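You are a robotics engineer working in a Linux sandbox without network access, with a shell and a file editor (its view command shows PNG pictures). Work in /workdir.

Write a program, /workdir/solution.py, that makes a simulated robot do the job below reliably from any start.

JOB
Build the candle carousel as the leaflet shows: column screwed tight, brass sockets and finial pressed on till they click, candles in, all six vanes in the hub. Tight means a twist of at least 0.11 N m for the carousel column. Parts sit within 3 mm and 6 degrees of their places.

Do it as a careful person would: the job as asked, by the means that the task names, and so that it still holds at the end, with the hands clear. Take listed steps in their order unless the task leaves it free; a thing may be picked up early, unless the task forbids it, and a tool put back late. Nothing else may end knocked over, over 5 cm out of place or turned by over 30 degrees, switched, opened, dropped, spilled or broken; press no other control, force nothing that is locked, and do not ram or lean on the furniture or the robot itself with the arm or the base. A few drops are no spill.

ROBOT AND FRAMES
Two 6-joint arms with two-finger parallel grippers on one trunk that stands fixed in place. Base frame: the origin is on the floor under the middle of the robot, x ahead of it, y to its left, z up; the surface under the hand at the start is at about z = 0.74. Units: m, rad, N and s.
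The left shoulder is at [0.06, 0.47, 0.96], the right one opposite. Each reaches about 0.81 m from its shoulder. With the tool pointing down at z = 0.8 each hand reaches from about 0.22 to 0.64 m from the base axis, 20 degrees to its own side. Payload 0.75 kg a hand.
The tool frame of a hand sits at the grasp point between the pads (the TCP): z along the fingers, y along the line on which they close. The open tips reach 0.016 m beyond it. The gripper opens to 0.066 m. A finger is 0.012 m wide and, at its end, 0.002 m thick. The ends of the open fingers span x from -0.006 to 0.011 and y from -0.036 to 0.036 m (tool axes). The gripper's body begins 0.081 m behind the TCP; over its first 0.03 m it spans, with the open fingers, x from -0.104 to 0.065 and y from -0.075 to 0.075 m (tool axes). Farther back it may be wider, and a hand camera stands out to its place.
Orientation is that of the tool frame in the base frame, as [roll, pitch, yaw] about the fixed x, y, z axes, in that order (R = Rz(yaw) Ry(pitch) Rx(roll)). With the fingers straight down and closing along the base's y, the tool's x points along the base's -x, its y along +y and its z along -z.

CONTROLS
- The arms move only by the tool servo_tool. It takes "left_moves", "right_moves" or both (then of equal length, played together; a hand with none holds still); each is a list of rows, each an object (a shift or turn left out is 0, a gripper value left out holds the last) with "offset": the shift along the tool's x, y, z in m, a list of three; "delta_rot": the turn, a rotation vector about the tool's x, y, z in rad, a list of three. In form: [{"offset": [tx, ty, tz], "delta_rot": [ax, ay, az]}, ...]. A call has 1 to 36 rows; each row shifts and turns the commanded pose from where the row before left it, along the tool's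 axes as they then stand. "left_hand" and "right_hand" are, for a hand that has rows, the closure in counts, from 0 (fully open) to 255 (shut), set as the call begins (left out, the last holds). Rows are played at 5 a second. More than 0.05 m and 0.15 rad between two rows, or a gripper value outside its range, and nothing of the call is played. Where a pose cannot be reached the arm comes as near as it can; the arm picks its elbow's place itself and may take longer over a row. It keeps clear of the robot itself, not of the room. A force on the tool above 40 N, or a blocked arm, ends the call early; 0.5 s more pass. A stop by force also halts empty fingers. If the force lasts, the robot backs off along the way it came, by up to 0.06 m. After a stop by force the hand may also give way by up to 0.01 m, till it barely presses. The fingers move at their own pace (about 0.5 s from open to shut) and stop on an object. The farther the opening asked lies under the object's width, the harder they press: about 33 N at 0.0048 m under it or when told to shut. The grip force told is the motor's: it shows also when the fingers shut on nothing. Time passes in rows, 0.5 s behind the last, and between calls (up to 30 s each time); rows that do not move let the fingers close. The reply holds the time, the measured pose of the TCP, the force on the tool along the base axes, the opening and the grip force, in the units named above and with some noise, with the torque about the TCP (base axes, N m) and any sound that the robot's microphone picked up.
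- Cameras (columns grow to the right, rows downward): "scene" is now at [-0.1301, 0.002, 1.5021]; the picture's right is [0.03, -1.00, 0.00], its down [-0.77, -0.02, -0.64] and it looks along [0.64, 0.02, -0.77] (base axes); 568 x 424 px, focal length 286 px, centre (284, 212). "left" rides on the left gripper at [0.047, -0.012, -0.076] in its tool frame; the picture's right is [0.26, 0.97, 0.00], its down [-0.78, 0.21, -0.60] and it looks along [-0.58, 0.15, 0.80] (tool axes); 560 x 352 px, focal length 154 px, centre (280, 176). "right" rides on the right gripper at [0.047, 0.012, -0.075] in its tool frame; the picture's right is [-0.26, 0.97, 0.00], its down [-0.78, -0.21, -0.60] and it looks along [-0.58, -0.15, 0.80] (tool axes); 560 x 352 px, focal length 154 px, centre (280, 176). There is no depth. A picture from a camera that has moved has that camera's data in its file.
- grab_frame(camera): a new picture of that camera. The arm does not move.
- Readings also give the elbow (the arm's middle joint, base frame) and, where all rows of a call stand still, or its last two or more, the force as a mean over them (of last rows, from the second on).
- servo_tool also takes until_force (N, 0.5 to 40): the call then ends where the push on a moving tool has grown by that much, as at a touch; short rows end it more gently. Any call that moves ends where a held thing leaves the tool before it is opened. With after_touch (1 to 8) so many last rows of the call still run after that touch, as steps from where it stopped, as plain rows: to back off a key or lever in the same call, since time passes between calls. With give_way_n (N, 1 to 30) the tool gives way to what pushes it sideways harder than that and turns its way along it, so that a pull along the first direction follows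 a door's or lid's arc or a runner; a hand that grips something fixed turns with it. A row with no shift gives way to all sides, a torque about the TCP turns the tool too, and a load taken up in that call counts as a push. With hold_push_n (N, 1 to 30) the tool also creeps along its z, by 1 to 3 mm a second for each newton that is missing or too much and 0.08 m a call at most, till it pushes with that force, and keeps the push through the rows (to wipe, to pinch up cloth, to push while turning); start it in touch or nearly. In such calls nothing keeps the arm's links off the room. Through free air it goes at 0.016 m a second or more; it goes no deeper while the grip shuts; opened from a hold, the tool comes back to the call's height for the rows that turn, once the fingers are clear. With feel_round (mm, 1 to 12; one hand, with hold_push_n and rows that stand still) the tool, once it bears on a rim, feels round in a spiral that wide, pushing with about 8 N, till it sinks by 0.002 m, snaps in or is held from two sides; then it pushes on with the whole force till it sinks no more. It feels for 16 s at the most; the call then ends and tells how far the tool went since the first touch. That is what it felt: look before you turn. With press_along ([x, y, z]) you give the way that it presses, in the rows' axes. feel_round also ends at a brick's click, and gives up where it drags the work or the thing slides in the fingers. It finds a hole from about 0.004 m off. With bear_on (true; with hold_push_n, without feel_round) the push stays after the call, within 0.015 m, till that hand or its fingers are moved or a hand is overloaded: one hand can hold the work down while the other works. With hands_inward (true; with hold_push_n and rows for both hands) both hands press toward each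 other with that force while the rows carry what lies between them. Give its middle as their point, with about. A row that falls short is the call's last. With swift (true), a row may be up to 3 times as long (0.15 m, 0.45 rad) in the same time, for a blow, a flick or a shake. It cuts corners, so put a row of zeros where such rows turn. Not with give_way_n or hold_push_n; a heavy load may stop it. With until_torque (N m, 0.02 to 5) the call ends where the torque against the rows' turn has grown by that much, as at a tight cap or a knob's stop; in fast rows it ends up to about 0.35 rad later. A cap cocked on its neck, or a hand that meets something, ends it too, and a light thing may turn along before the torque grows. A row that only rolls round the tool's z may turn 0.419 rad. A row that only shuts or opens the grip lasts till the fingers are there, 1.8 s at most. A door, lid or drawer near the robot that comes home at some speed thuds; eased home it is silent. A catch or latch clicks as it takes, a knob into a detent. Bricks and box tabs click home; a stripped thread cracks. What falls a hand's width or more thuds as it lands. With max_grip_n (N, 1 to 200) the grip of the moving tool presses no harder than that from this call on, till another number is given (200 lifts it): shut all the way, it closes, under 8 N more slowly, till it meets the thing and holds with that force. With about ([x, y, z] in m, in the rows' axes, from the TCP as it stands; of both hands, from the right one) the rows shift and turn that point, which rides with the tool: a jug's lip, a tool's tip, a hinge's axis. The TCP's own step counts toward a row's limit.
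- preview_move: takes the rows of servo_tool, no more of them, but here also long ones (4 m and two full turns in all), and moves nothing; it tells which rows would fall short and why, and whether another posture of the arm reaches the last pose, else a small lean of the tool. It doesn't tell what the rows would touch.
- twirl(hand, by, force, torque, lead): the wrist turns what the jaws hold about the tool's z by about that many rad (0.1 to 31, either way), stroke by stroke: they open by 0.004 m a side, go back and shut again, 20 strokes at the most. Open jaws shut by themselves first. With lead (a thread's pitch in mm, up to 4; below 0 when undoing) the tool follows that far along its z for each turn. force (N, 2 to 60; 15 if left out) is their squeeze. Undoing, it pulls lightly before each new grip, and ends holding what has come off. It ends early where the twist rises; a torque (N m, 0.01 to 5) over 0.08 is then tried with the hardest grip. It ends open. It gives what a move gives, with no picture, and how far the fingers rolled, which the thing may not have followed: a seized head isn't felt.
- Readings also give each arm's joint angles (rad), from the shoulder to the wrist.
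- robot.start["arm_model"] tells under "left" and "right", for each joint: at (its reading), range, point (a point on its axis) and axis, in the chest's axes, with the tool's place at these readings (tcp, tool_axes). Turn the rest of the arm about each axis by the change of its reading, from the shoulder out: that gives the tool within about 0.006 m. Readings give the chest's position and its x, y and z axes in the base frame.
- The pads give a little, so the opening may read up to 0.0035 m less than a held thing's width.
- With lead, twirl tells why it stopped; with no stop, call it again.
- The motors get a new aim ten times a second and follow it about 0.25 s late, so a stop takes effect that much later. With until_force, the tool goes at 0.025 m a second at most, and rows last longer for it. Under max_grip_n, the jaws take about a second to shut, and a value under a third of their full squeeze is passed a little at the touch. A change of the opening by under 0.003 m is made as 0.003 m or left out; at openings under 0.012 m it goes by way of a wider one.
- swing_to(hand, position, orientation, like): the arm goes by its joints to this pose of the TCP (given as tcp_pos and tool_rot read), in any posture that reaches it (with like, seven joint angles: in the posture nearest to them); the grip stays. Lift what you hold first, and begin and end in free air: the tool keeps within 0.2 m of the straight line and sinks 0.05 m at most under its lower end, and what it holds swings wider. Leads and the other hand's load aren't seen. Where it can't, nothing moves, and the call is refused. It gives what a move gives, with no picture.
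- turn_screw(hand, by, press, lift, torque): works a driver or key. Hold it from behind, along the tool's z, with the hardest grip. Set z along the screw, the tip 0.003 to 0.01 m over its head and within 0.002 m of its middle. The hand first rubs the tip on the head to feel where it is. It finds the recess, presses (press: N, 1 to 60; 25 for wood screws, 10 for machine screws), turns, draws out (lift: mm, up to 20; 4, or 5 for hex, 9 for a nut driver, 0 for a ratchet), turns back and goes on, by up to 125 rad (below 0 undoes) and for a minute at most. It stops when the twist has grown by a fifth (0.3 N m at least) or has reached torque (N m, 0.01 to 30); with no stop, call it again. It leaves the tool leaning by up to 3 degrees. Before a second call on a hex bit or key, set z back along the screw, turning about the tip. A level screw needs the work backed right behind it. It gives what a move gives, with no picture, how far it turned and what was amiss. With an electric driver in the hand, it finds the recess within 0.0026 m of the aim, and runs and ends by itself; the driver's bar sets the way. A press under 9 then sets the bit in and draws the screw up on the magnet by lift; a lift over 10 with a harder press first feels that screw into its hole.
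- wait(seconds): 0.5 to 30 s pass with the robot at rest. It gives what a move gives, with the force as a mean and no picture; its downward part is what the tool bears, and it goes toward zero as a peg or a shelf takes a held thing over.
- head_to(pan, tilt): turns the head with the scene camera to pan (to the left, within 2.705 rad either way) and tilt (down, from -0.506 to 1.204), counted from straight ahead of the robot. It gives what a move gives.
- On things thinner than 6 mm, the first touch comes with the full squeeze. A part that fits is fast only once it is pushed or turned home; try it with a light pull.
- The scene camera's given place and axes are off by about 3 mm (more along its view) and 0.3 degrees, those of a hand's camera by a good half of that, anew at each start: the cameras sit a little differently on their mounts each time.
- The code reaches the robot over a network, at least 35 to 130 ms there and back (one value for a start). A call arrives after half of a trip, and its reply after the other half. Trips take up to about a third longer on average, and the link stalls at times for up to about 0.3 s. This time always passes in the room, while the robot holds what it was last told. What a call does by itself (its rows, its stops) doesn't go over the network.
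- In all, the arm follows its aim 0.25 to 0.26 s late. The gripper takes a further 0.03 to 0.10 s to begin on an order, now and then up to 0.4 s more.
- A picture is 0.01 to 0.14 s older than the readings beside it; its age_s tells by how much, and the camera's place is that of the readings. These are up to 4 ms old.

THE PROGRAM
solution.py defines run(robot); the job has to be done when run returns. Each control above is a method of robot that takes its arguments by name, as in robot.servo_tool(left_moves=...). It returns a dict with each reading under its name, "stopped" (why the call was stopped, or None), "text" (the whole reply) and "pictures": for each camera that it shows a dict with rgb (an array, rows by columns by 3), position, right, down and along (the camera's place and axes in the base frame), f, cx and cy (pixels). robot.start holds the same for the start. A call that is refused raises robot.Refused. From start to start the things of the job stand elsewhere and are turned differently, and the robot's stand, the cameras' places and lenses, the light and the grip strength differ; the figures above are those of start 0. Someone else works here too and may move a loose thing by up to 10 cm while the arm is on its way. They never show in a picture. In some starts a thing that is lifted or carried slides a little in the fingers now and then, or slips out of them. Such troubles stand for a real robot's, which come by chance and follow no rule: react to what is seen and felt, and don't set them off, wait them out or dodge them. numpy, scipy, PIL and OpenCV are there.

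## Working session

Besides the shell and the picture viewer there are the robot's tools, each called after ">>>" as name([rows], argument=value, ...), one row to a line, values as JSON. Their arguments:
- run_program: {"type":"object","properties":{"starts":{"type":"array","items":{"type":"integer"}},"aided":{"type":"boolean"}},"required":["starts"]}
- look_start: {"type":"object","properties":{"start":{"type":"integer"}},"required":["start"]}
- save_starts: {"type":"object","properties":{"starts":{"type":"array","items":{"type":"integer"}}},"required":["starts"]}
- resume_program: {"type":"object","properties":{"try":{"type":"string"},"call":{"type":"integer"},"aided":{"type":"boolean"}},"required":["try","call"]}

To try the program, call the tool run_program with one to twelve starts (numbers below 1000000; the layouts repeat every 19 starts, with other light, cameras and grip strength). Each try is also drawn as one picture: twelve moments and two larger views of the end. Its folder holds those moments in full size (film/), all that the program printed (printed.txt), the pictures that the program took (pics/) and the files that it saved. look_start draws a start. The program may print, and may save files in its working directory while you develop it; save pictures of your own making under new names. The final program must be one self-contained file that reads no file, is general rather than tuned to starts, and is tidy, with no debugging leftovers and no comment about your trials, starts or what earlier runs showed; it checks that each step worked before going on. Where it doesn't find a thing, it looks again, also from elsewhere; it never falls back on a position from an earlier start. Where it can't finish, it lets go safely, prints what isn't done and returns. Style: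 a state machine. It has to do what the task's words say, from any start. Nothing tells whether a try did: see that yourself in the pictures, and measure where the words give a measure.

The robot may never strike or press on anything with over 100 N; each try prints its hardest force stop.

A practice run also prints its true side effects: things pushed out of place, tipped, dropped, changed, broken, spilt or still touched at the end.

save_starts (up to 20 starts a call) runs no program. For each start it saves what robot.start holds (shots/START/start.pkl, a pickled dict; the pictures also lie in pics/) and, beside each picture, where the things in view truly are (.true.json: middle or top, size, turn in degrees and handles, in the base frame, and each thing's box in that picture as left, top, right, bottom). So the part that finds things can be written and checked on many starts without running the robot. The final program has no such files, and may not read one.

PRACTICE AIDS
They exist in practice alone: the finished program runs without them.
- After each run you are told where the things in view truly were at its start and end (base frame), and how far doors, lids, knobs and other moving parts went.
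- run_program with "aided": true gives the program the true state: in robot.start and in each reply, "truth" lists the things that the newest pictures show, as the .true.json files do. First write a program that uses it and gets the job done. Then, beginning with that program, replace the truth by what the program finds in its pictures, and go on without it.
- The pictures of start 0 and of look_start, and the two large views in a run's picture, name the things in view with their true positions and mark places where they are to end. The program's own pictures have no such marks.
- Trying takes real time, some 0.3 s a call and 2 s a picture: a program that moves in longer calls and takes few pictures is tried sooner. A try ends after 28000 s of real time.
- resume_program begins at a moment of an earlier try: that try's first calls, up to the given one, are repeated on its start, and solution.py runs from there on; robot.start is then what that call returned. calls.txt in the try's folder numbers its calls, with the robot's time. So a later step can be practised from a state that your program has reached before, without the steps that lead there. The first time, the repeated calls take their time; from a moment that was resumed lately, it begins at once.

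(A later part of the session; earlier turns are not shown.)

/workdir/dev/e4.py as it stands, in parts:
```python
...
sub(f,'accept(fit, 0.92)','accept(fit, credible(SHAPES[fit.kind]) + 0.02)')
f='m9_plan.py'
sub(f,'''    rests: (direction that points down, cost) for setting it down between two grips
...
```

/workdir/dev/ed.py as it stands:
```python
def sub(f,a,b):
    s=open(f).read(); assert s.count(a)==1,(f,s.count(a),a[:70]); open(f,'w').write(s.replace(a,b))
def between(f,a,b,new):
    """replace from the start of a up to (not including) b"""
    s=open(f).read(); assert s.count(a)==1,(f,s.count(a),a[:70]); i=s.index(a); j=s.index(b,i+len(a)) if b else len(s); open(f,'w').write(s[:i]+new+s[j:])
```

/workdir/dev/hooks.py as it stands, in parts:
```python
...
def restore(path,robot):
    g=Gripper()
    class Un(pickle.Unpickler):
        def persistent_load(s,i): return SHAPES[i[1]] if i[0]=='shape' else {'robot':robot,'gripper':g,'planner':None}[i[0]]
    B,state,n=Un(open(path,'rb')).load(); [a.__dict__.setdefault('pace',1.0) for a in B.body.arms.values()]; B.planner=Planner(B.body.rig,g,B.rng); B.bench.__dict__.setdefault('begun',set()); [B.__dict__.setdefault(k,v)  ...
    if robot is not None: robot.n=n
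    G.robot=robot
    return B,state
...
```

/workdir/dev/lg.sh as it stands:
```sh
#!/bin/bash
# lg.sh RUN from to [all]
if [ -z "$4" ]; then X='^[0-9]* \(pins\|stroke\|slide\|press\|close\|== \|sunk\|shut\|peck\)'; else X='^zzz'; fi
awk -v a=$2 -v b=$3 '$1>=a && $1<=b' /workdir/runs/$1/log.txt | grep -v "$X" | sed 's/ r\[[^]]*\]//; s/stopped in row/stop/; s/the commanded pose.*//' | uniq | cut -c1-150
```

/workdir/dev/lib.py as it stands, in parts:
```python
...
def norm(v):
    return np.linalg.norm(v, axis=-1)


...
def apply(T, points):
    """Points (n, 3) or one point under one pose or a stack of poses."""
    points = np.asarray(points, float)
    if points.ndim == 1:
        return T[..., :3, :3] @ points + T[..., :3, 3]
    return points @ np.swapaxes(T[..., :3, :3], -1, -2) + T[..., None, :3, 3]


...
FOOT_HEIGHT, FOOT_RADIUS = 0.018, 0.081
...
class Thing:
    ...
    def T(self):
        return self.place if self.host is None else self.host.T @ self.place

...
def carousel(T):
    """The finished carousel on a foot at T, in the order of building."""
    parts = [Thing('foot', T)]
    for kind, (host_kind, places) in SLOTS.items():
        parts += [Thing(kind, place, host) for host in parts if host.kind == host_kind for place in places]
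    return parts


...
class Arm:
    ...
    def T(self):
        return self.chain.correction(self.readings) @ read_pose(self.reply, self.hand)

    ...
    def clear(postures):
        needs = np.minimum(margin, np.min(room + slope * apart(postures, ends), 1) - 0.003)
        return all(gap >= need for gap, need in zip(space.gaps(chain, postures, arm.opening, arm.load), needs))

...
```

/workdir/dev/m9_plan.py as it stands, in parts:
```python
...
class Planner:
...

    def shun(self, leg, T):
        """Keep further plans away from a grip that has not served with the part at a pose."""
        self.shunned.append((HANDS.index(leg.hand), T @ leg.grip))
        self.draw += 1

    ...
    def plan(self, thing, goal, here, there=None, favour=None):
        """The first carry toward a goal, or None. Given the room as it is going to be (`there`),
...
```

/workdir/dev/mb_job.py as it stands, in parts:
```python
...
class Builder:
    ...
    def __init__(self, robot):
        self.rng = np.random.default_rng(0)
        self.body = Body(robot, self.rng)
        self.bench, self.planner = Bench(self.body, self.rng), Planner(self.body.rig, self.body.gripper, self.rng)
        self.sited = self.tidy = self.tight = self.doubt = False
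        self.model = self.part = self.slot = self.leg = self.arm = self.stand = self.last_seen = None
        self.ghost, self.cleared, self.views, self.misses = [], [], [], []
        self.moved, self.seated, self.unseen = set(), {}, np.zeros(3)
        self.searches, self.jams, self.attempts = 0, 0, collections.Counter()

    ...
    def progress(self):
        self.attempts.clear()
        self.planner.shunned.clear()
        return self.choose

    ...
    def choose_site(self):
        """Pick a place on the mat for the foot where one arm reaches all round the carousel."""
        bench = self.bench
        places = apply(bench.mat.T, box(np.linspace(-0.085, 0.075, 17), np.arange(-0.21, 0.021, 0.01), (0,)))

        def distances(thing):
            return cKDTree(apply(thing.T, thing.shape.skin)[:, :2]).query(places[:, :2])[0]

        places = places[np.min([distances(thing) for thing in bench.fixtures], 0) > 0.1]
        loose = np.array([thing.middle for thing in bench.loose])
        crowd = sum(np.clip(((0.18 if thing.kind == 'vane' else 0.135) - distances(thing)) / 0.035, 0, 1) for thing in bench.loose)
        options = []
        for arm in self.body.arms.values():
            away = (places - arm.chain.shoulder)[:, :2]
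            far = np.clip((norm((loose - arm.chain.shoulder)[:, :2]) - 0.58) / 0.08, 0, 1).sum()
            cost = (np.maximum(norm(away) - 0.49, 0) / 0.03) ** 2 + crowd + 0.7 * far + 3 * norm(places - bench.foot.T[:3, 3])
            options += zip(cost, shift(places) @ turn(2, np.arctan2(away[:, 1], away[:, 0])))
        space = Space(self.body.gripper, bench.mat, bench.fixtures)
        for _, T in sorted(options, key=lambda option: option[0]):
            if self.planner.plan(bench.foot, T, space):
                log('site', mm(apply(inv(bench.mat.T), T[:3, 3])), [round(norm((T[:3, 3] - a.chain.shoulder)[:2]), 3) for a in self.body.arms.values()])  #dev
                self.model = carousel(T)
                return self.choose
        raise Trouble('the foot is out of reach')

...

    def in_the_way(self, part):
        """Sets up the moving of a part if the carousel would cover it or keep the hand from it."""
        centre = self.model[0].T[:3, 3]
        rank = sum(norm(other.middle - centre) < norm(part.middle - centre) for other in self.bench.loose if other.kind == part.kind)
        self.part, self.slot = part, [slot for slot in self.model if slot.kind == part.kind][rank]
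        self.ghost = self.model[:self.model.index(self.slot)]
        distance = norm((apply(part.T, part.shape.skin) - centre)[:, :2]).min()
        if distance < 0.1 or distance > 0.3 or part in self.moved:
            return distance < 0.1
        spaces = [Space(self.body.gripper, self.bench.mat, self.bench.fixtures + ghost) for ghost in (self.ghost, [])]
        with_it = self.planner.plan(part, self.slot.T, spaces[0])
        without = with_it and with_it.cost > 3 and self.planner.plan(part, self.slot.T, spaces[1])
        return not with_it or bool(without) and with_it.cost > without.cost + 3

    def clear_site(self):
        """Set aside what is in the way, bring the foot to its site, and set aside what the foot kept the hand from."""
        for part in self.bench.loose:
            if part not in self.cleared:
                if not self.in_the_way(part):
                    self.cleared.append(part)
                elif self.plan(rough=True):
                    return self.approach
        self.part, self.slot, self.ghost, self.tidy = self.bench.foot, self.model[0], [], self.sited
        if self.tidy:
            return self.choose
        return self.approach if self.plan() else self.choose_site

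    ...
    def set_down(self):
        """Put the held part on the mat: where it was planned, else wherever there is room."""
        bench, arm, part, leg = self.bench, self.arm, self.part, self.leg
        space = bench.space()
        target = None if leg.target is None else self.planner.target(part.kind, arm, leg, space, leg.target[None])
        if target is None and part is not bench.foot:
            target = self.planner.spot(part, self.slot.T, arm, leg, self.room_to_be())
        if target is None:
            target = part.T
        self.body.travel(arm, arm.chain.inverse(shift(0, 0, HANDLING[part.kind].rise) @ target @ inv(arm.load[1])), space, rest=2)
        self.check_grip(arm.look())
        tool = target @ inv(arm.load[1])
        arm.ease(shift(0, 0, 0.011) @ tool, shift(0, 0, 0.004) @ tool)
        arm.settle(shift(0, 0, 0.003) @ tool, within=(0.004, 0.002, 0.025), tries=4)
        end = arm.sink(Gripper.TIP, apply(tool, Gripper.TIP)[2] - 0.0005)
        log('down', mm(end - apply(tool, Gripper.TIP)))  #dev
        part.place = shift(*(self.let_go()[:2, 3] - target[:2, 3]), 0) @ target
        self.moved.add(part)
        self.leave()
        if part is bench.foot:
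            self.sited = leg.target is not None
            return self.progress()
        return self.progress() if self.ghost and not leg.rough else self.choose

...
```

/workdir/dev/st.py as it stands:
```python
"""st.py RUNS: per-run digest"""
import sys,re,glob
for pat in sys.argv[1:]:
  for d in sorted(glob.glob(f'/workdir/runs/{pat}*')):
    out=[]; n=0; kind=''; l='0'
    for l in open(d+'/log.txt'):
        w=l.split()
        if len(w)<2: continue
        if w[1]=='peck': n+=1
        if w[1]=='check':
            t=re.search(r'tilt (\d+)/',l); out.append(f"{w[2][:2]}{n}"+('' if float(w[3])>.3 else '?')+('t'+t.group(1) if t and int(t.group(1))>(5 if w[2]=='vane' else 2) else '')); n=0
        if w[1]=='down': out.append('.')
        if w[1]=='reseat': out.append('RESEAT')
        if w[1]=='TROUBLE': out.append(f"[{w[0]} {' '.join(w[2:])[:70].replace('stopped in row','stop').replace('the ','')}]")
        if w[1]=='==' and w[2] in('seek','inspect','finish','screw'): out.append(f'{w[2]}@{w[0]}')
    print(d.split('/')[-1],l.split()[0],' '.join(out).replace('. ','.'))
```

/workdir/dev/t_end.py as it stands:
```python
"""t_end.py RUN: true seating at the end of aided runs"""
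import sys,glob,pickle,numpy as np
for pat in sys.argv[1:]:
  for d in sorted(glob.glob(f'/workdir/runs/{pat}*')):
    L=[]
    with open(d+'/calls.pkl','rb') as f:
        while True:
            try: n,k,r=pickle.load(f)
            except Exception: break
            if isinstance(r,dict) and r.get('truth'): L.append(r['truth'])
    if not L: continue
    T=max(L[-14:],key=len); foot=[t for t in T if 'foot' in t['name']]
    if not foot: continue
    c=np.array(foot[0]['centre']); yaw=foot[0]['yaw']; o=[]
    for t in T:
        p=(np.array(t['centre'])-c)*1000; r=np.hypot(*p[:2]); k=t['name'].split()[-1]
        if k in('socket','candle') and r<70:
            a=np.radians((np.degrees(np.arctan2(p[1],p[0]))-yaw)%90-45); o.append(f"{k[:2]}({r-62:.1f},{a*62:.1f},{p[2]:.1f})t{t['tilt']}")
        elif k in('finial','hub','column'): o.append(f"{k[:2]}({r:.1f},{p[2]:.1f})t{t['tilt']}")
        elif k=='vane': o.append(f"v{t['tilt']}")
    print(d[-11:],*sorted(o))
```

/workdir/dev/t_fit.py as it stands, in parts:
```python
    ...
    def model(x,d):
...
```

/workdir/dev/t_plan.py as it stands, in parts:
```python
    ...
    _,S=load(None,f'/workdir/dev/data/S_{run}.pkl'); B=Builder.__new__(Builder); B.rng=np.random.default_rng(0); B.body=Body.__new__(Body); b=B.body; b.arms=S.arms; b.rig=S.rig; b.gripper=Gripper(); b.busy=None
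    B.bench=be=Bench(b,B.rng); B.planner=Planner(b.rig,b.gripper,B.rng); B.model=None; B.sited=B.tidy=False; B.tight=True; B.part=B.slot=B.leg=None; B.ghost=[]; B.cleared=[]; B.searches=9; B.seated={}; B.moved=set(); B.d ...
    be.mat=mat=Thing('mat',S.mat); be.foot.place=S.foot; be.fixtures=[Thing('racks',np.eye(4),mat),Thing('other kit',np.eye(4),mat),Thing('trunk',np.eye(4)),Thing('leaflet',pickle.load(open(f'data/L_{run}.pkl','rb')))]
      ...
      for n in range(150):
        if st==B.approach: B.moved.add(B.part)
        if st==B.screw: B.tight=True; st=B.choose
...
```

>>> run_program(starts=[58,57,66,60,71,72,65,68], aided=true)

```text
start 58: the program ran to its end; ended at 1914 s after 1293 calls; force stops 0; side effects: none; picture: runs/049_start58/film.png
truly, at the start (base frame, m): carousel foot middle [0.503, -0.02, 0.766], turned -90.0 degrees; chime candle middle [0.343, -0.35, 0.79], turned -90.0 degrees; chime candle middle [0.413, -0.35, 0.79], turned -90.0 degrees; chime candle middle [0.483, -0.35, 0.79], turned -90.0 degrees; chime candle middle [0.553, -0.35, 0.79], turned -90.0 degrees; fan hub middle [0.298, -0.007, 0.761], turned -81.0 degrees; fan vane middle [0.414, 0.435, 0.746], turned 148.0 degrees; fan vane middle [0.363, 0.225, 0.764], turned 0.0 degrees; fan vane middle [0.302, 0.101, 0.753], turned -57.0 degrees; fan vane middle [0.518, 0.3, 0.764], turned 0.0 degrees; fan vane middle [0.518, 0.225, 0.764], turned 0.0 degrees; fan vane middle [0.518, 0.15, 0.764], turned 0.0 degrees; carousel column middle [0.643, -0.175, 0.754], turned 8.0 degrees; candle socket middle [0.62, -0.345, 0.755], turned -114.0 degrees; candle socket middle [0.468, -0.404, 0.763], turned 4.0 degrees; candle socket middle [0.51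, -0.156, 0.763], turned -153.0 degrees
truly, at the end (base frame, m): carousel foot middle [0.361, -0.185, 0.766], turned -80.0 degrees; chime candle middle [0.396, -0.134, 0.819], turned -104.0 degrees; chime candle middle [0.31, -0.149, 0.819], turned 61.0 degrees; chime candle middle [0.325, -0.236, 0.819], turned -23.0 degrees; fan hub middle [0.361, -0.185, 0.919], turned -103.0 degrees; fan vane middle [0.297, -0.204, 0.928], turned -163.0 degrees; fan vane middle [0.313, -0.14, 0.928], turned 137.0 degrees; fan vane middle [0.376, -0.121, 0.928], turned 77.0 degrees; fan vane middle [0.346, -0.25, 0.928], turned -103.0 degrees; fan vane middle [0.409, -0.23, 0.928], turned -43.0 degrees; fan vane middle [0.424, -0.166, 0.928], turned 17.0 degrees; carousel column middle [0.361, -0.185, 0.86], turned -94.0 degrees; candle socket middle [0.325, -0.235, 0.782], turned -83.0 degrees; candle socket middle [0.411, -0.221, 0.781], turned -173.0 degrees; candle socket middle [0.31, -0.149, 0.781], turned -176.0 degrees; brass finial middle [0.361, -0.185, 0.955], turned 78.0 degrees
The carousel is built.
calls 1293 2679s cpu 239s

start 57: the program ran to its end; ended at 6588 s after 5506 calls; force stops 0; side effects: none; picture: runs/049_start57/film.png
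truly, at the start (base frame, m): carousel foot middle [0.553, 0.13, 0.766], turned -90.0 degrees; chime candle middle [0.393, -0.2, 0.79], turned -90.0 degrees; chime candle middle [0.463, -0.2, 0.79], turned -90.0 degrees; chime candle middle [0.533, -0.2, 0.79], turned -90.0 degrees; chime candle middle [0.603, -0.2, 0.79], turned -90.0 degrees; fan hub middle [0.371, 0.096, 0.761], turned -13.0 degrees; fan vane middle [0.365, 0.188, 0.753], turned 10.0 degrees; fan vane middle [0.413, 0.375, 0.764], turned 0.0 degrees; fan vane middle [0.413, 0.3, 0.764], turned 0.0 degrees; fan vane middle [0.568, 0.45, 0.764], turned 0.0 degrees; fan vane middle [0.568, 0.375, 0.764], turned 0.0 degrees; fan vane middle [0.568, 0.3, 0.764], turned 0.0 degrees; carousel column middle [0.429, -0.077, 0.765], turned -164.0 degrees; candle socket middle [0.359, -0.102, 0.763], turned -11.0 degrees; candle socket middle [0.314, -0.26, 0.753], turned -86.0 degrees; candle socket middle [0.564, -0.066, 0.763], turned 2.0 degrees
truly, at the end (base frame, m): carousel foot middle [0.41, 0.151, 0.766], turned -169.0 degrees; chime candle middle [0.461, 0.116, 0.819], turned -43.0 degrees; chime candle middle [0.376, 0.1, 0.819], turned -115.0 degrees; chime candle middle [0.445, 0.202, 0.819], turned 88.0 degrees; chime candle middle [0.359, 0.186, 0.819], turned -180.0 degrees; fan hub middle [0.441, 0.457, 0.761], turned 4.0 degrees; fan vane middle [0.441, 0.289, 0.757], turned -63.0 degrees; fan vane middle [0.413, 0.375, 0.764], turned 0.0 degrees; fan vane middle [0.589, 0.249, 0.762], turned -25.0 degrees; fan vane middle [0.568, 0.45, 0.764], turned 0.0 degrees; fan vane middle [0.568, 0.375, 0.764], turned 0.0 degrees; fan vane middle [0.568, 0.3, 0.764], turned 0.0 degrees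; carousel column middle [0.41, 0.151, 0.86], turned 33.0 degrees; candle socket middle [0.462, 0.116, 0.781], turned 17.0 degrees; candle socket middle [0.359, 0.186, 0.782], turned -71.0 degrees; candle socket middle [0.375, 0.099, 0.782], turned -81.0 degrees
lift: stopped in row 6 (right hand): the held thing left the tool; the commanded pose is now the measured one
Not done or not sure: hub, vane, vane, vane, vane, vane, vane, finial
calls 5506 8114s cpu 521s

start 66: the program ran to its end; ended at 2027 s after 1351 calls; force stops 0; side effects: none; picture: runs/049_start66/film.png
truly, at the start (base frame, m): carousel foot middle [0.503, -0.07, 0.766], turned -90.0 degrees; chime candle middle [0.343, -0.4, 0.79], turned -90.0 degrees; chime candle middle [0.413, -0.4, 0.79], turned -90.0 degrees; chime candle middle [0.483, -0.4, 0.79], turned -90.0 degrees; chime candle middle [0.553, -0.4, 0.79], turned -90.0 degrees; fan hub middle [0.28, -0.343, 0.759], turned -72.0 degrees; fan vane middle [0.363, 0.25, 0.764], turned 0.0 degrees; fan vane middle [0.363, 0.175, 0.764], turned 0.0 degrees; fan vane middle [0.404, 0.378, 0.746], turned 143.0 degrees; fan vane middle [0.518, 0.25, 0.764], turned 0.0 degrees; fan vane middle [0.518, 0.175, 0.764], turned 0.0 degrees; fan vane middle [0.518, 0.1, 0.764], turned 0.0 degrees; carousel column middle [0.642, -0.408, 0.754], turned -36.0 degrees; candle socket middle [0.276, -0.24, 0.754], turned 92.0 degrees; candle socket middle [0.324, -0.178, 0.763], turned 37.0 degrees; candle socket middle [0.481, -0.495, 0.753], turned 152.0 degrees
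truly, at the end (base frame, m): carousel foot middle [0.464, -0.172, 0.766], turned -133.0 degrees; chime candle middle [0.402, -0.174, 0.819], turned -45.0 degrees; chime candle middle [0.462, -0.11, 0.819], turned -19.0 degrees; chime candle middle [0.525, -0.17, 0.819], turned -81.0 degrees; chime candle middle [0.465, -0.234, 0.819], turned -78.0 degrees; fan hub middle [0.464, -0.172, 0.919], turned -134.0 degrees; fan vane middle [0.399, -0.156, 0.928], turned 166.0 degrees; fan vane middle [0.445, -0.108, 0.928], turned 106.0 degrees; fan vane middle [0.418, -0.22, 0.928], turned -134.0 degrees; fan vane middle [0.483, -0.235, 0.928], turned -74.0 degrees; fan vane middle [0.528, -0.187, 0.928], turned -14.0 degrees; fan vane middle [0.509, -0.124, 0.928], turned 46.0 degrees; carousel column middle [0.464, -0.172, 0.86], turned 26.0 degrees; candle socket middle [0.466, -0.234, 0.781], turned 102.0 degrees; candle socket middle [0.526, -0.17, 0.782], turned -113.0 degrees; candle socket middle [0.402, -0.174, 0.781], turned -46.0 degrees
The carousel is built.
calls 1351 2801s cpu 235s

start 60: the program ran to its end; ended at 2171 s after 1453 calls; force stops 0; side effects: none; picture: runs/049_start60/film.png
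truly, at the start (base frame, m): carousel foot middle [0.548, 0.017, 0.766], turned -89.0 degrees; chime candle middle [0.392, -0.315, 0.79], turned -89.0 degrees; chime candle middle [0.462, -0.314, 0.79], turned -89.0 degrees; chime candle middle [0.532, -0.313, 0.79], turned -89.0 degrees; chime candle middle [0.602, -0.312, 0.79], turned -89.0 degrees; fan hub middle [0.41, -0.368, 0.761], turned 177.0 degrees; fan vane middle [0.335, 0.435, 0.748], turned -126.0 degrees; fan vane middle [0.405, 0.261, 0.764], turned 1.0 degrees; fan vane middle [0.406, 0.185, 0.764], turned 1.0 degrees; fan vane middle [0.546, 0.379, 0.753], turned -64.0 degrees; fan vane middle [0.56, 0.263, 0.764], turned 1.0 degrees; fan vane middle [0.561, 0.188, 0.764], turned 1.0 degrees; carousel column middle [0.592, -0.177, 0.764], turned 3.0 degrees; candle socket middle [0.394, -0.19, 0.763], turned -93.0 degrees; candle socket middle [0.323, -0.214, 0.755], turned -133.0 degrees; candle socket middle [0.543, -0.353, 0.763], turned -78.0 degrees
truly, at the end (base frame, m): carousel foot middle [0.443, -0.161, 0.766], turned -168.0 degrees; chime candle middle [0.495, -0.195, 0.819], turned -96.0 degrees; chime candle middle [0.477, -0.11, 0.819], turned -69.0 degrees; chime candle middle [0.391, -0.128, 0.819], turned -48.0 degrees; chime candle middle [0.409, -0.213, 0.819], turned -22.0 degrees; fan hub middle [0.443, -0.161, 0.919], turned 99.0 degrees; fan vane middle [0.391, -0.203, 0.928], turned -141.0 degrees; fan vane middle [0.433, -0.096, 0.928], turned 99.0 degrees; fan vane middle [0.495, -0.12, 0.928], turned 39.0 degrees; fan vane middle [0.453, -0.227, 0.928], turned -81.0 degrees; fan vane middle [0.381, -0.137, 0.928], turned 159.0 degrees; fan vane middle [0.505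, -0.185, 0.928], turned -21.0 degrees; carousel column middle [0.443, -0.161, 0.86], turned 66.0 degrees; candle socket middle [0.495, -0.195, 0.781], turned -106.0 degrees; candle socket middle [0.477, -0.109, 0.781], turned -171.0 degrees; candle socket middle [0.409, -0.213, 0.781], turned -145.0 degrees
The carousel is built.
calls 1453 3222s cpu 240s

start 71: the program ran to its end; ended at 2375 s after 1514 calls; force stops 0; side effects: none; picture: runs/049_start71/film.png
truly, at the start (base frame, m): carousel foot middle [0.503, 0.08, 0.766], turned -90.0 degrees; chime candle middle [0.343, -0.25, 0.79], turned -90.0 degrees; chime candle middle [0.413, -0.25, 0.79], turned -90.0 degrees; chime candle middle [0.483, -0.25, 0.79], turned -90.0 degrees; chime candle middle [0.553, -0.25, 0.79], turned -90.0 degrees; fan hub middle [0.653, -0.253, 0.75], turned -118.0 degrees; fan vane middle [0.397, 0.447, 0.753], turned -140.0 degrees; fan vane middle [0.363, 0.325, 0.764], turned 0.0 degrees; fan vane middle [0.308, 0.203, 0.753], turned -38.0 degrees; fan vane middle [0.518, 0.4, 0.764], turned 0.0 degrees; fan vane middle [0.518, 0.325, 0.764], turned 0.0 degrees; fan vane middle [0.518, 0.25, 0.764], turned 0.0 degrees; carousel column middle [0.484, -0.136, 0.764], turned 51.0 degrees; candle socket middle [0.276, -0.048, 0.755], turned 92.0 degrees; candle socket middle [0.349, -0.286, 0.763], turned -80.0 degrees; candle socket middle [0.567, -0.346, 0.753], turned -21.0 degrees
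truly, at the end (base frame, m): carousel foot middle [0.411, -0.106, 0.766], turned -167.0 degrees; chime candle middle [0.463, -0.14, 0.819], turned 68.0 degrees; chime candle middle [0.444, -0.054, 0.819], turned -112.0 degrees; chime candle middle [0.358, -0.074, 0.819], turned 41.0 degrees; chime candle middle [0.378, -0.159, 0.819], turned 78.0 degrees; fan hub middle [0.411, -0.106, 0.919], turned -74.0 degrees; fan vane middle [0.365, -0.154, 0.928], turned -134.0 degrees; fan vane middle [0.475, -0.122, 0.928], turned -14.0 degrees; fan vane middle [0.457, -0.059, 0.928], turned 46.0 degrees; fan vane middle [0.429, -0.17, 0.928], turned -74.0 degrees; fan vane middle [0.347, -0.09, 0.928], turned 166.0 degrees; fan vane middle [0.393, -0.043, 0.928], turned 106.0 degrees; carousel column middle [0.411, -0.106, 0.86], turned 62.0 degrees; candle socket middle [0.464, -0.139, 0.782], turned 7.0 degrees; candle socket middle [0.359, -0.073, 0.782], turned 126.0 degrees; candle socket middle [0.378, -0.159, 0.781], turned 161.0 degrees
The carousel is built.
calls 1514 3121s cpu 256s

start 72: the program ran to its end; ended at 2336 s after 1526 calls; force stops 0; side effects: none; picture: runs/049_start72/film.png
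truly, at the start (base frame, m): carousel foot middle [0.503, 0.18, 0.766], turned -90.0 degrees; chime candle middle [0.343, -0.15, 0.79], turned -90.0 degrees; chime candle middle [0.413, -0.15, 0.79], turned -90.0 degrees; chime candle middle [0.483, -0.15, 0.79], turned -90.0 degrees; chime candle middle [0.553, -0.15, 0.79], turned -90.0 degrees; fan hub middle [0.296, -0.171, 0.761], turned 1.0 degrees; fan vane middle [0.394, 0.637, 0.746], turned -77.0 degrees; fan vane middle [0.363, 0.425, 0.764], turned 0.0 degrees; fan vane middle [0.313, 0.268, 0.753], turned -23.0 degrees; fan vane middle [0.518, 0.5, 0.764], turned 0.0 degrees; fan vane middle [0.518, 0.425, 0.764], turned 0.0 degrees; fan vane middle [0.518, 0.35, 0.764], turned 0.0 degrees; carousel column middle [0.376, -0.228, 0.753], turned -93.0 degrees; candle socket middle [0.602, 0.018, 0.763], turned 125.0 degrees; candle socket middle [0.507, 0.026, 0.763], turned -51.0 degrees; candle socket middle [0.445, -0.011, 0.763], turned 20.0 degrees
truly, at the end (base frame, m): carousel foot middle [0.435, 0.158, 0.766], turned -167.0 degrees; chime candle middle [0.467, 0.211, 0.819], turned 60.0 degrees; chime candle middle [0.488, 0.125, 0.819], turned -43.0 degrees; chime candle middle [0.402, 0.106, 0.819], turned -91.0 degrees; chime candle middle [0.382, 0.191, 0.819], turned -162.0 degrees; fan hub middle [0.435, 0.158, 0.919], turned 39.0 degrees; fan vane middle [0.373, 0.182, 0.928], turned 159.0 degrees; fan vane middle [0.486, 0.2, 0.928], turned 39.0 degrees; fan vane middle [0.497, 0.134, 0.928], turned -21.0 degrees; fan vane middle [0.425, 0.224, 0.928], turned 99.0 degrees; fan vane middle [0.383, 0.116, 0.928], turned -141.0 degrees; fan vane middle [0.445, 0.093, 0.928], turned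 -81.0 degrees; carousel column middle [0.435, 0.158, 0.86], turned 177.0 degrees; candle socket middle [0.468, 0.211, 0.781], turned -131.0 degrees; candle socket middle [0.488, 0.125, 0.781], turned 19.0 degrees; candle socket middle [0.402, 0.105, 0.781], turned 49.0 degrees
set_down: stopped in row 13 (left hand): the held thing left the tool; the commanded pose is now the measured one
The carousel is built.
calls 1526 3254s cpu 248s

start 65: the program ran to its end; ended at 2307 s after 1578 calls; force stops 0; side effects: none; picture: runs/049_start65/film.png
truly, at the start (base frame, m): carousel foot middle [0.559, 0.143, 0.766], turned -90.0 degrees; chime candle middle [0.396, -0.186, 0.79], turned -90.0 degrees; chime candle middle [0.466, -0.186, 0.79], turned -90.0 degrees; chime candle middle [0.536, -0.187, 0.79], turned -90.0 degrees; chime candle middle [0.606, -0.187, 0.79], turned -90.0 degrees; fan hub middle [0.401, -0.003, 0.761], turned -65.0 degrees; fan vane middle [0.349, 0.491, 0.751], turned 43.0 degrees; fan vane middle [0.42, 0.389, 0.764], turned 0.0 degrees; fan vane middle [0.31, 0.251, 0.746], turned -97.0 degrees; fan vane middle [0.576, 0.463, 0.764], turned 0.0 degrees; fan vane middle [0.575, 0.388, 0.764], turned 0.0 degrees; fan vane middle [0.575, 0.313, 0.764], turned 0.0 degrees; carousel column middle [0.549, -0.348, 0.754], turned -81.0 degrees; candle socket middle [0.512, -0.017, 0.763], turned -48.0 degrees; candle socket middle [0.605, -0.148, 0.763], turned 99.0 degrees; candle socket middle [0.4, -0.297, 0.753], turned 122.0 degrees
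truly, at the end (base frame, m): carousel foot middle [0.426, 0.152, 0.766], turned 178.0 degrees; chime candle middle [0.468, 0.106, 0.819], turned -30.0 degrees; chime candle middle [0.381, 0.11, 0.819], turned -84.0 degrees; chime candle middle [0.384, 0.198, 0.819], turned 155.0 degrees; fan hub middle [0.426, 0.152, 0.919], turned 61.0 degrees; fan vane middle [0.392, 0.209, 0.928], turned 121.0 degrees; fan vane middle [0.394, 0.094, 0.928], turned -119.0 degrees; fan vane middle [0.461, 0.096, 0.928], turned -59.0 degrees; fan vane middle [0.36, 0.151, 0.928], turned -179.0 degrees; fan vane middle [0.458, 0.21, 0.928], turned 61.0 degrees; fan vane middle [0.492, 0.153, 0.928], turned 1.0 degrees; carousel column middle [0.426, 0.152, 0.86], turned -133.0 degrees; candle socket middle [0.468, 0.106, 0.782], turned -30.0 degrees; candle socket middle [0.384, 0.197, 0.781], turned -167.0 degrees; candle socket middle [0.381, 0.11, 0.781], turned -142.0 degrees; brass finial middle [0.426, 0.152, 0.955], turned 128.0 degrees
lift: stopped in row 6 (left hand): the held thing left the tool; the commanded pose is now the measured one
mount: stopped in row 4 (left hand): the held thing left the tool; the commanded pose is now the measured one
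The carousel is built.
calls 1578 3065s cpu 249s

start 68: the program ran to its end; ended at 2031 s after 1362 calls; force stops 0; side effects: none; picture: runs/049_start68/film.png
truly, at the start (base frame, m): carousel foot middle [0.496, -0.012, 0.766], turned -89.0 degrees; chime candle middle [0.342, -0.345, 0.79], turned -89.0 degrees; chime candle middle [0.412, -0.343, 0.79], turned -89.0 degrees; chime candle middle [0.482, -0.342, 0.79], turned -89.0 degrees; chime candle middle [0.552, -0.341, 0.79], turned -89.0 degrees; fan hub middle [0.344, -0.085, 0.761], turned -56.0 degrees; fan vane middle [0.345, 0.388, 0.751], turned -153.0 degrees; fan vane middle [0.352, 0.231, 0.764], turned 1.0 degrees; fan vane middle [0.272, 0.038, 0.75], turned -88.0 degrees; fan vane middle [0.506, 0.308, 0.764], turned 1.0 degrees; fan vane middle [0.507, 0.233, 0.764], turned 1.0 degrees; fan vane middle [0.508, 0.158, 0.764], turned 1.0 degrees; carousel column middle [0.359, 0.083, 0.764], turned -159.0 degrees; candle socket middle [0.36, -0.179, 0.763], turned -110.0 degrees; candle socket middle [0.3, -0.307, 0.763], turned 66.0 degrees; candle socket middle [0.63, -0.397, 0.753], turned -84.0 degrees
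truly, at the end (base frame, m): carousel foot middle [0.448, -0.205, 0.766], turned -107.0 degrees; chime candle middle [0.394, -0.234, 0.819], turned 47.0 degrees; chime candle middle [0.419, -0.15, 0.819], turned 14.0 degrees; chime candle middle [0.503, -0.176, 0.819], turned -84.0 degrees; chime candle middle [0.477, -0.259, 0.819], turned -170.0 degrees; fan hub middle [0.448, -0.204, 0.919], turned -58.0 degrees; fan vane middle [0.382, -0.207, 0.928], turned -178.0 degrees; fan vane middle [0.413, -0.148, 0.928], turned 122.0 degrees; fan vane middle [0.514, -0.202, 0.928], turned 2.0 degrees; fan vane middle [0.417, -0.263, 0.928], turned -118.0 degrees; fan vane middle [0.484, -0.26, 0.928], turned -58.0 degrees; fan vane middle [0.479, -0.146, 0.928], turned 62.0 degrees; carousel column middle [0.448, -0.205, 0.86], turned -73.0 degrees; candle socket middle [0.503, -0.175, 0.781], turned 130.0 degrees; candle socket middle [0.419, -0.15, 0.781], turned 48.0 degrees; candle socket middle [0.394, -0.234, 0.782], turned 96.0 degrees
The carousel is built.
calls 1362 2932s cpu 235s
```

```bash
cd /workdir/dev; grep -n "plan hub" ../runs/049_start57/log.txt | cut -c1-220 | head -40
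```

```text
12:64 plan hub aside 3.4 w47.7 L0@[-127 -34]t0(0.1) L0@[-56 328]t0(0.1) L0@[-56 328]t0(0.1) L0(0.0)
15:72 plan hub aside 2.4 w47.7 L0@[-127 -34]t0(-0.9) L0@[-56 328]t0(0.1) L0@[-56 328]t0(0.1) L0(0.0)
2583:5505 plan hub 0.2 w47.7 L0@[-58 328]t0(0.1) L0(0.0)
```

```bash
cd /workdir/dev; python3 st.py 049 | cut -c1-260; python3 t_end.py 049
```

```text
049_start57 5505 ..................................................................................................................................................co1 screw@4692 .so1 [4899 stop 6 (right hand): held thing left tool; comma] inspect@4903 seek@491
049_start58 1292 ..co1 screw@181 so1 so1 so1 .so1 ca1 ca1 ca1 ca1 hu1 .va1 .va1 va1 .va1 .va2 .va1 .fi1 RESEAT fi0 inspect@1279 finish@1292
049_start60 1452 ..co1 screw@160 .so1 so1 .so1 so1 ca1 ca1 ca1 ca1 hu1 .va1 .va1 .va1 RESEAT va0 .va1 .va5 .va1 .fi1 RESEAT fi0 inspect@1440 finish@1452
049_start65 1577 ..co4 screw@222 .[382 stop 6 (left hand): held thing left tool; comman] inspect@386 seek@399 so1 .so1 .[617 stop 4 (left hand): held thing left tool; comman] inspect@621 seek@634 so1 .so1 .ca1 .ca1 .ca1 .ca1 hu2 va1 va1 va1 va1 va1 va2 .fi1 RE
049_start66 1350 .co1 screw@136 so1 so1 .so1 so1 ca1 ca1 ca1 ca1 hu1 .va1 .va1 .va1 .va1 .va1 .va1 ...fi1 RESEAT fi0 inspect@1338 finish@1350
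049_start68 1361 ...co1 screw@198 so1 so1 so1 so1 ca2 ca1 ca1 ca1 hu1 va1 .va1 .va1 .va2 .va1 .va4 ..fi1 RESEAT fi0 inspect@1348 finish@1361
049_start71 1513 ....co1 screw@217 so1t58 .so1 so1 so1 ca1 ca1 ca1 ca1 hu1 .va1 .va1 .va1 .va1 .va1 ...va5 .fi1 RESEAT fi0 RESEAT fi0 inspect@1501 finish@1513
049_start72 1525 [84 stop 13 (left hand): held thing left tool; comma] inspect@88 ..co1 screw@200 .so1 .so1 .so1 .so1 .ca1 .ca1 .ca1 .ca1 .hu1 va1 .va2 va1 va1 va2 va2 ..fi3 RESEAT fi0 inspect@1513 finish@1525
049_start57 ca(-0.1,-0.5,53.0)t0 ca(-0.1,-0.5,53.0)t0 ca(-0.7,0.3,53.0)t0 ca(-0.7,0.3,62.0)t1 co(0.0,94.0)t0 hu(307.6,-5.0)t0 so(-0.7,0.3,16.0)t0 so(0.1,0.9,16.0)t0 so(0.7,0.1,16.0)t0 v3 v3 v3 v3 v34 v85
049_start58 ca(-0.1,0.6,53.0)t0 ca(-0.4,-0.8,53.0)t0 ca(0.4,-0.2,53.0)t0 ca(0.4,-0.2,53.0)t0 co(0.0,94.0)t0 hu(0.0,153.0)t0 so(-0.1,0.6,15.0)t0 so(-0.4,-0.8,15.0)t0 so(-0.4,-0.8,16.0)t0 v2 v2 v2 v2 v2 v2
049_start60 ca(-0.4,0.6,53.0)t0 ca(-0.7,-0.7,53.0)t0 ca(0.1,-0.2,53.0)t0 ca(0.1,-0.2,53.0)t0 co(0.0,94.0)t0 hu(0.0,153.0)t0 so(0.1,-0.2,15.0)t0 so(0.1,-0.2,15.0)t0 so(0.1,-0.2,15.0)t0 v2 v2 v2 v2 v2 v2
049_start65 ca(-0.4,0.0,53.0)t0 ca(0.3,-0.7,53.0)t0 ca(0.3,-0.7,53.0)t0 ca(1.0,-1.3,53.0)t0 co(0.0,94.0)t0 hu(0.0,153.0)t0 so(-0.4,0.0,15.0)t0 so(0.3,-0.7,16.0)t0 so(0.3,-0.7,16.0)t0 v2 v2 v2 v2 v2 v2
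049_start66 ca(-1.0,-0.1,53.0)t0 ca(0.0,-0.2,53.0)t0 ca(0.0,-0.2,53.0)t0 ca(0.0,-1.2,53.0)t0 co(0.0,94.0)t0 hu(0.0,153.0)t0 so(0.0,-0.2,15.0)t0 so(0.0,-0.2,15.0)t0 so(0.0,-0.2,16.0)t0 v2 v2 v2 v2 v2 v2
049_start68 ca(-0.7,0.3,53.0)t0 ca(-0.7,0.3,53.0)t0 ca(0.2,-0.2,53.0)t0 ca(0.2,-0.2,53.0)t0 co(0.0,94.0)t0 hu(1.0,153.0)t0 so(-0.7,0.3,16.0)t0 so(0.2,-0.2,15.0)t0 so(0.6,0.7,15.0)t0 v2 v2 v2 v2 v2 v2
049_start71 ca(-0.1,0.9,53.0)t0 ca(-0.4,-0.4,53.0)t0 ca(0.1,-1.3,53.0)t0 ca(0.4,0.1,53.0)t0 co(0.0,94.0)t0 hu(0.0,153.0)t0 so(-0.4,-0.4,16.0)t0 so(0.4,0.1,15.0)t0 so(0.4,0.1,16.0)t0 v2 v2 v2 v2 v2 v2
049_start72 ca(-0.1,0.9,53.0)t0 ca(-0.4,-0.4,53.0)t0 ca(0.4,0.1,53.0)t0 ca(0.4,0.1,53.0)t0 co(0.0,94.0)t0 hu(0.0,153.0)t0 so(0.4,0.1,15.0)t0 so(0.4,0.1,15.0)t0 so(0.4,0.1,15.0)t0 v2 v2 v2 v2 v2 v2
```

```bash
cd /workdir/dev; grep -E " (plan|refit|down|site) " ../runs/049_start57/log.txt | cut -c1-200 | sed -n '1,45p'; echo ...; grep -E " (plan|refit|down|site) " ../runs/049_start57/log.txt | cut -c1-200 | awk '$1>4500 && $1<4700'
```

```text
64 site [-85. 20.  0.] [(0.483), (0.712)]
64 plan hub aside 3.4 w47.7 L0@[-127 -34]t0(0.1) L0@[-56 328]t0(0.1) L0@[-56 328]t0(0.1) L0(0.0)
72 refit hub [(1.49), (1.49)] d[-0.4 -0.1 -0.6] r[-0.  0.4 -0.2]
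72 plan hub aside 2.4 w47.7 L0@[-127 -34]t0(-0.9) L0@[-56 328]t0(0.1) L0@[-56 328]t0(0.1) L0(0.0)
90 down [-1.7 -0.1 0.3]
93 plan vane aside ROUGH left 1.7 @[-84.9 169.9] open 31.4 lean 9.6 y [0.07 0.99 -0.14]
99 refit vane [(1.54)] d[-0.  0.4 -0.6] r[1.3 -0.2 -0.1]
99 plan vane aside ROUGH left -0.4 @[-85. 170.3] open 31.4 lean 8.6 y [0.04 0.99 -0.14]
119 refit vane [(1.56)] d[0.2 -0.1 0.1] r[-0.6 -0. -0.1]
119 plan vane aside ROUGH left -0.5 @[-84.8 170.2] open 32.3 lean 10.6 y [0.02 0.99 -0.15]
139 down [0.5 1.2 0.9]
142 plan vane aside 6.8 w9.8 L18@[-182  49]t18(0.7) L30@[-24 -204]t30(1.2) L30@[-24 -204]t30(1.2) L3(0.8)
148 refit vane [(1.4)] d[-0.2 -0. -1.2] r[0.1 -0.1 0.1]
148 plan vane aside 5.6 w9.8 L18@[-182  49]t18(-0.3) L30@[-78 198]t30(0.9) L30@[-78 198]t30(0.9) L3(0.8)
170 down [-1.  1.1 -1.2]
173 plan vane aside 7.0 w9.8 L28@[-79 200]t30(0.9) L28@[-78 198]t30(0.9) L30@[-78 198]t30(0.9) L3(0.8)
179 refit vane [(1.55)] d[1.6 1.3 0.7] r[-2.2 3.5 -0.8]
179 plan vane aside 6.1 w9.8 L32@[-77 201]t34(0.1) L28@[-78 198]t30(0.9) L30@[-78 198]t30(0.9) L3(0.8)
201 down [-0.1 -0. -1.3]
204 plan vane aside 7.0 w9.8 L28@[-78 198]t30(0.9) L28@[-78 198]t30(0.9) L30@[-78 198]t30(0.9) L3(0.8)
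210 refit vane [(1.63)] d[1.5 1.9 -0.2] r[-2.6 3.2 -0.9]
210 plan vane aside 6.1 w9.8 L32@[-76 200]t34(0.1) L28@[-78 198]t30(0.9) L30@[-78 198]t30(0.9) L3(0.8)
233 down [-1.4 0.1 -0.8]
236 plan vane aside 7.0 w9.8 L28@[-79 199]t30(0.9) L28@[-78 198]t30(0.9) L30@[-78 198]t30(0.9) L3(0.8)
242 refit vane [(1.61)] d[1.4 1.6 0.1] r[-2.4 2.9 -0.5]
242 plan vane aside 6.1 w9.8 L32@[-78 200]t33(0.0) L28@[-78 198]t30(0.9) L30@[-78 198]t30(0.9) L3(0.8)
264 down [-0.5 1.4 -0.4]
267 plan vane aside 7.0 w9.8 L28@[-78 200]t30(0.9) L28@[-78 198]t30(0.9) L30@[-78 198]t30(0.9) L3(0.8)
273 refit vane [(1.62)] d[1. 1. 0.2] r[-0.3 0.2 -0.4]
273 plan vane aside 5.9 w9.8 L28@[-77 201]t30(-0.1) L28@[-78 198]t30(0.9) L30@[-78 198]t30(0.9) L3(0.8)
294 down [-0.5 1.3 -0.3]
297 plan vane aside 7.0 w9.8 L28@[-78 200]t30(0.9) L28@[-78 198]t30(0.9) L30@[-78 198]t30(0.9) L3(0.8)
303 refit vane [(1.56)] d[0.6 1.6 0.2] r[-0.3 0.2 -0.8]
303 plan vane aside 5.9 w9.8 L28@[-77 201]t30(-0.1) L28@[-78 198]t30(0.9) L30@[-78 198]t30(0.9) L3(0.8)
325 down [-3.2 1.9 -1.2]
328 plan vane aside 7.0 w9.8 L28@[-81 200]t30(0.9) L28@[-78 198]t30(0.9) L30@[-78 198]t30(0.9) L3(0.8)
334 refit vane [(1.57)] d[1.1 1.5 -0.5] r[-2.7 3.1 -0.5]
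334 plan vane aside 6.1 w9.8 L32@[-80 202]t33(0.1) L28@[-78 198]t30(0.9) L30@[-78 198]t30(0.9) L3(0.8)
360 down [-0.5 0.6 -0.1]
363 plan vane aside 7.0 w9.8 L28@[-78 199]t30(0.9) L28@[-78 198]t30(0.9) L30@[-78 198]t30(0.9) L3(0.8)
369 refit vane [(1.6)] d[1.4 1.7 -0.7] r[-2.5 2.7 -0.9]
369 plan vane aside 6.1 w9.8 L32@[-77 201]t33(0.1) L28@[-78 198]t30(0.9) L30@[-78 198]t30(0.9) L3(0.8)
393 down [-1.9 0.6 -1.5]
396 plan vane aside 7.0 w9.8 L28@[-80 199]t30(0.9) L28@[-78 198]t30(0.9) L30@[-78 198]t30(0.9) L3(0.8)
402 refit vane [(1.59)] d[0.4 0.9 -0.2] r[-0.4 0. -0.4]
...
4503 refit vane [(1.58)] d[1.6 1.6 0. ] r[-2.4 2.4 -0.7]
4503 plan vane aside 7.2 w9.8 L31@[-77 202]t33(1.1) L28@[-78 198]t30(0.9) L30@[-78 198]t30(0.9) L3(0.8)
4526 down [-1.5 -0.8 -0. ]
4529 plan vane aside 7.1 w9.8 L28@[-79 198]t30(1.0) L28@[-78 198]t30(0.9) L30@[-78 198]t30(0.9) L3(0.8)
4535 refit vane [(1.57)] d[1.7 1. -0. ] r[-2.9 2.3 -0.7]
4535 plan vane aside 7.3 w9.8 L32@[-78 199]t33(1.1) L28@[-78 198]t30(0.9) L30@[-78 198]t30(0.9) L3(0.8)
4557 down [0.7 0.9 0.2]
4560 plan vane aside 7.2 w9.8 L28@[-77 199]t30(1.0) L28@[-78 198]t30(0.9) L30@[-78 198]t30(0.9) L3(0.8)
4566 refit vane [(1.4)] d[1.7 0.5 -1.2] r[-2.9 0.5 -0.5]
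4566 plan vane aside 7.3 w9.8 L30@[-75 199]t31(1.2) L28@[-78 198]t30(0.9) L30@[-78 198]t30(0.9) L3(0.8)
4572 refit vane [(1.36)] d[-0.8 0.6 0.2] r[-0.3 1.9 -0. ]
4572 plan vane aside 7.2 w9.8 L32@[-76 200]t33(1.2) L28@[-78 198]t30(0.9) L30@[-78 198]t30(0.9) L3(0.8)
4594 down [-0.6 0.8 -0.4]
4597 plan finial aside 18.9 w15.2 L45@[46 -119]t90(1.1) L45@[32 367]t90(1.3) L0@[32 367]t90(0.3) L0@[-12 357]t90(0.3) L30@[-12 357]t90(0.8) L60@[60 359]t0(1.5) L0@[60 359]t0(0.8) L0(0.4)
4603 refit finial [(1.42), (1.43)] d[-0.9 0.2 -0.9] r[0. 0.2 0.1]
4603 plan finial aside 18.1 w15.2 L45@[45 -119]t90(0.3) L45@[32 367]t90(1.3) L0@[32 367]t90(0.3) L0@[-12 357]t90(0.3) L30@[-12 357]t90(0.8) L60@[60 359]t0(1.5) L0@[60 359]t0(0.8) L0(0.4)
4621 down [0.6 1. 0.6]
4624 plan foot 0.3 w8.0 L15@[55 0]t0(0.1) L15(0.1)
4630 plan foot -0.7 w8.0 L15@[55 0]t0(-0.9) L15(0.1)
4647 down [-2.8 2.1 0. ]
4650 plan column 2.0 w22.0 R46@[-103 -123]t91(0.9) R45(0.7)
4658 refit column [(1.27), (1.02)] d[-0. -0.1 0.2] r[0.  0. -0.1]
4658 plan column 0.9 w22.0 R46@[-103 -123]t91(-0.1) R45(0.7)
```

```bash
cd /workdir/dev; cat > e8.py <<'EOF'
from ed import *
f='mb_job.py'
sub(f,'''        self.ghost, self.cleared, self.views, self.misses = [], [], [], []
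        self.moved, self.seated, self.unseen = set(), {}, np.zeros(3)
''','''        self.ghost, self.cleared, self.stuck, self.views, self.misses = [], [], [], [], []
        self.moved, self.seated, self.unseen = collections.Counter(), {}, np.zeros(3)
''')
sub(f,'''        self.planner.shunned.clear()
''','''        self.planner.renew()
''')
sub('m9_plan.py','''    def shun(self, leg, T):''','''    def renew(self):
        self.shunned, self.draw = [], self.draw + 1

    def shun(self, leg, T):''')
sub(f,"for thing in bench.fixtures], 0) > 0.1]","for thing in bench.fixtures + self.stuck], 0) > 0.1]")
sub(f,"self.model = carousel(T)\n","self.model, self.cleared = carousel(T), []\n")
sub(f,'''    def in_the_way(self, part):''','''    def from_site(self, part):
        return norm((apply(part.T, part.shape.skin) - self.model[0].T[:3, 3])[:, :2]).min()

    def in_the_way(self, part):''')
sub(f,'''        distance = norm((apply(part.T, part.shape.skin) - centre)[:, :2]).min()
        if distance < 0.1 or distance > 0.3 or part in self.moved:
            return distance < 0.1
''','''        covered = self.from_site(part) < FOOT_RADIUS + (0.008 if self.moved[part] else 0.015)
        if covered or self.from_site(part) > 0.3 or self.moved[part]:
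            return covered
''')
sub(f,'''                elif self.plan(rough=True):
                    return self.approach
''','''                elif self.moved[part] < 4 and self.plan(rough=True):
                    return self.approach
        stuck = [part for part in self.bench.loose if self.from_site(part) < FOOT_RADIUS + 0.008]
        if stuck and not self.sited:
            self.stuck += stuck
            return self.choose_site
''')
sub(f,"self.moved.add(part)","self.moved[part] += 1")
sub('t_plan.py',"B.moved=set();","B.moved=collections.Counter(); B.stuck=[];")
sub('t_plan.py',"B.moved.add(B.part)","B.moved[B.part]+=1")
sub('hooks.py',"B.bench.__dict__.setdefault('begun',set());","B.bench.__dict__.setdefault('begun',set()); B.moved=collections.Counter(getattr(B,'moved',())); B.__dict__.setdefault('stuck',[]);")
EOF
python3 e8.py; ./mk.sh; ./lg.sh 049_start57 99 139 all | cut -c1-200;  ./lg.sh 049_start72 72 125 all | cut -c1-200
```

```text
99 refit vane [(1.54)] d[-0.  0.4 -0.6]
99 plan vane aside ROUGH left -0.4 @[-85. 170.3] open 31.4 lean 8.6 y [0.04 0.99 -0.14]
99 == grasp vane 348s
104 close 0.72 0.76 d[-0.1 0.1 0. ]
107 shut [-0.1 -0.1 -0.6] width 9.2 11.5
107 == lift vane 359s
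109 lift [-0.5 0.5 2. ] [2.87 -2.14 -11.23]
109 JAM
113 == approach vane 375s
119 refit vane [(1.56)] d[0.2 -0.1 0.1]
119 plan vane aside ROUGH left -0.5 @[-84.8 170.2] open 32.3 lean 10.6 y [0.02 0.99 -0.15]
119 == grasp vane 382s
124 close 0.73 0.73 d[0. 0.1 0. ]
126 shut [-0.1 -1. -0. ] width 10.2 11.5
126 == lift vane 394s
130 lift [0.3 1.2 45.3] [-0.97 0.52 -3.65]
131 held 0.4 66 d[-0.1 -0.6 1.2] w 10.2 TRUE d[-6.2 3.6 3. ] tilt 3/4 yaw -1/0
131 == set_down vane 408s
133 held 0.37 60 d[0.1 0.1 -1.1] w 9.2 TRUE d[-6.9 3.5 -0.5] tilt 9/3 yaw -24/-22
139 down [0.5 1.2 0.9]
72 built foot 0.66 156 d[-1.  0.3 0.4] TRUE d[1.3 0.7 0.9] tilt 0/0 yaw -90/-0
72 plan foot -1.0 w8.0 L0@[54 1]t0(-1.0) L0(0.0)
72 == grasp foot 340s
77 close 0.64 0.65 d[-0.1 -0.  0.1]
81 shut [0.2 -0.  0. ] width 7.0 8.0
81 == lift foot 351s
82 lift [-2.  1.5 14.3] [0.13 -0.04 -6.68]
83 held 0.62 52 d[0.2 -0. -0.1] w 7.0 TRUE d[2.1 1.1 0.4] tilt 0/0 yaw -90/-0
83 == set_down foot 354s
84   [84 servo_tool t=159.9] stop 13 (left hand): the held thing left the tool; 
84 TROUBLE stop 13 (left hand): the held thing left the tool; 
84 == recover foot 359s
88 == choose foot 362s
88 == inspect foot 362s
100 mat 0.51 389 d[-0.2 0.3 -0. ]
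100 built foot 0.71 435 d[-31.7 -9.3  0.1] TRUE d[1. 1. 1.3] tilt 0/0 yaw -108/-18
100 audit column False 0.08 301 d[0.2 -0.1 0.4] TRUE d[-94. -398. -105.] tilt 91/0
100 == choose foot 377s
100 == clear_site foot 377s
100 plan foot 0.0 w8.0 L0@[22 -9]t0(0.0) L0(0.0)
100 == approach foot 377s
106 built foot 0.68 165 d[-0.4 0.2 0.5] TRUE d[1.4 0.8 0.8] tilt 0/0 yaw -108/-18
106 plan foot -1.0 w8.0 L0@[22 -9]t0(-1.0) L0(0.0)
106 == grasp foot 383s
111 close 0.68 0.69 d[-0.1 0.1 0.1]
114 shut [0.4 -0.1 0.7] width 7.0 8.0
114 == lift foot 393s
115 lift [-1.7 1.5 16.6] [2.05 -0.55 -6.08]
116 held 0.66 55 d[-0.1 0.1 0. ] w 7.0 TRUE d[1.6 0.2 0.2] tilt 0/0 yaw -108/-18
116 == set_down foot 397s
118 held 0.74 55 d[0.1 0. 0. ] w 7.0 TRUE d[1.7 0. 0.8] tilt 1/1 yaw -130/-40
123 down [-1.9 0.5 0.6]
```

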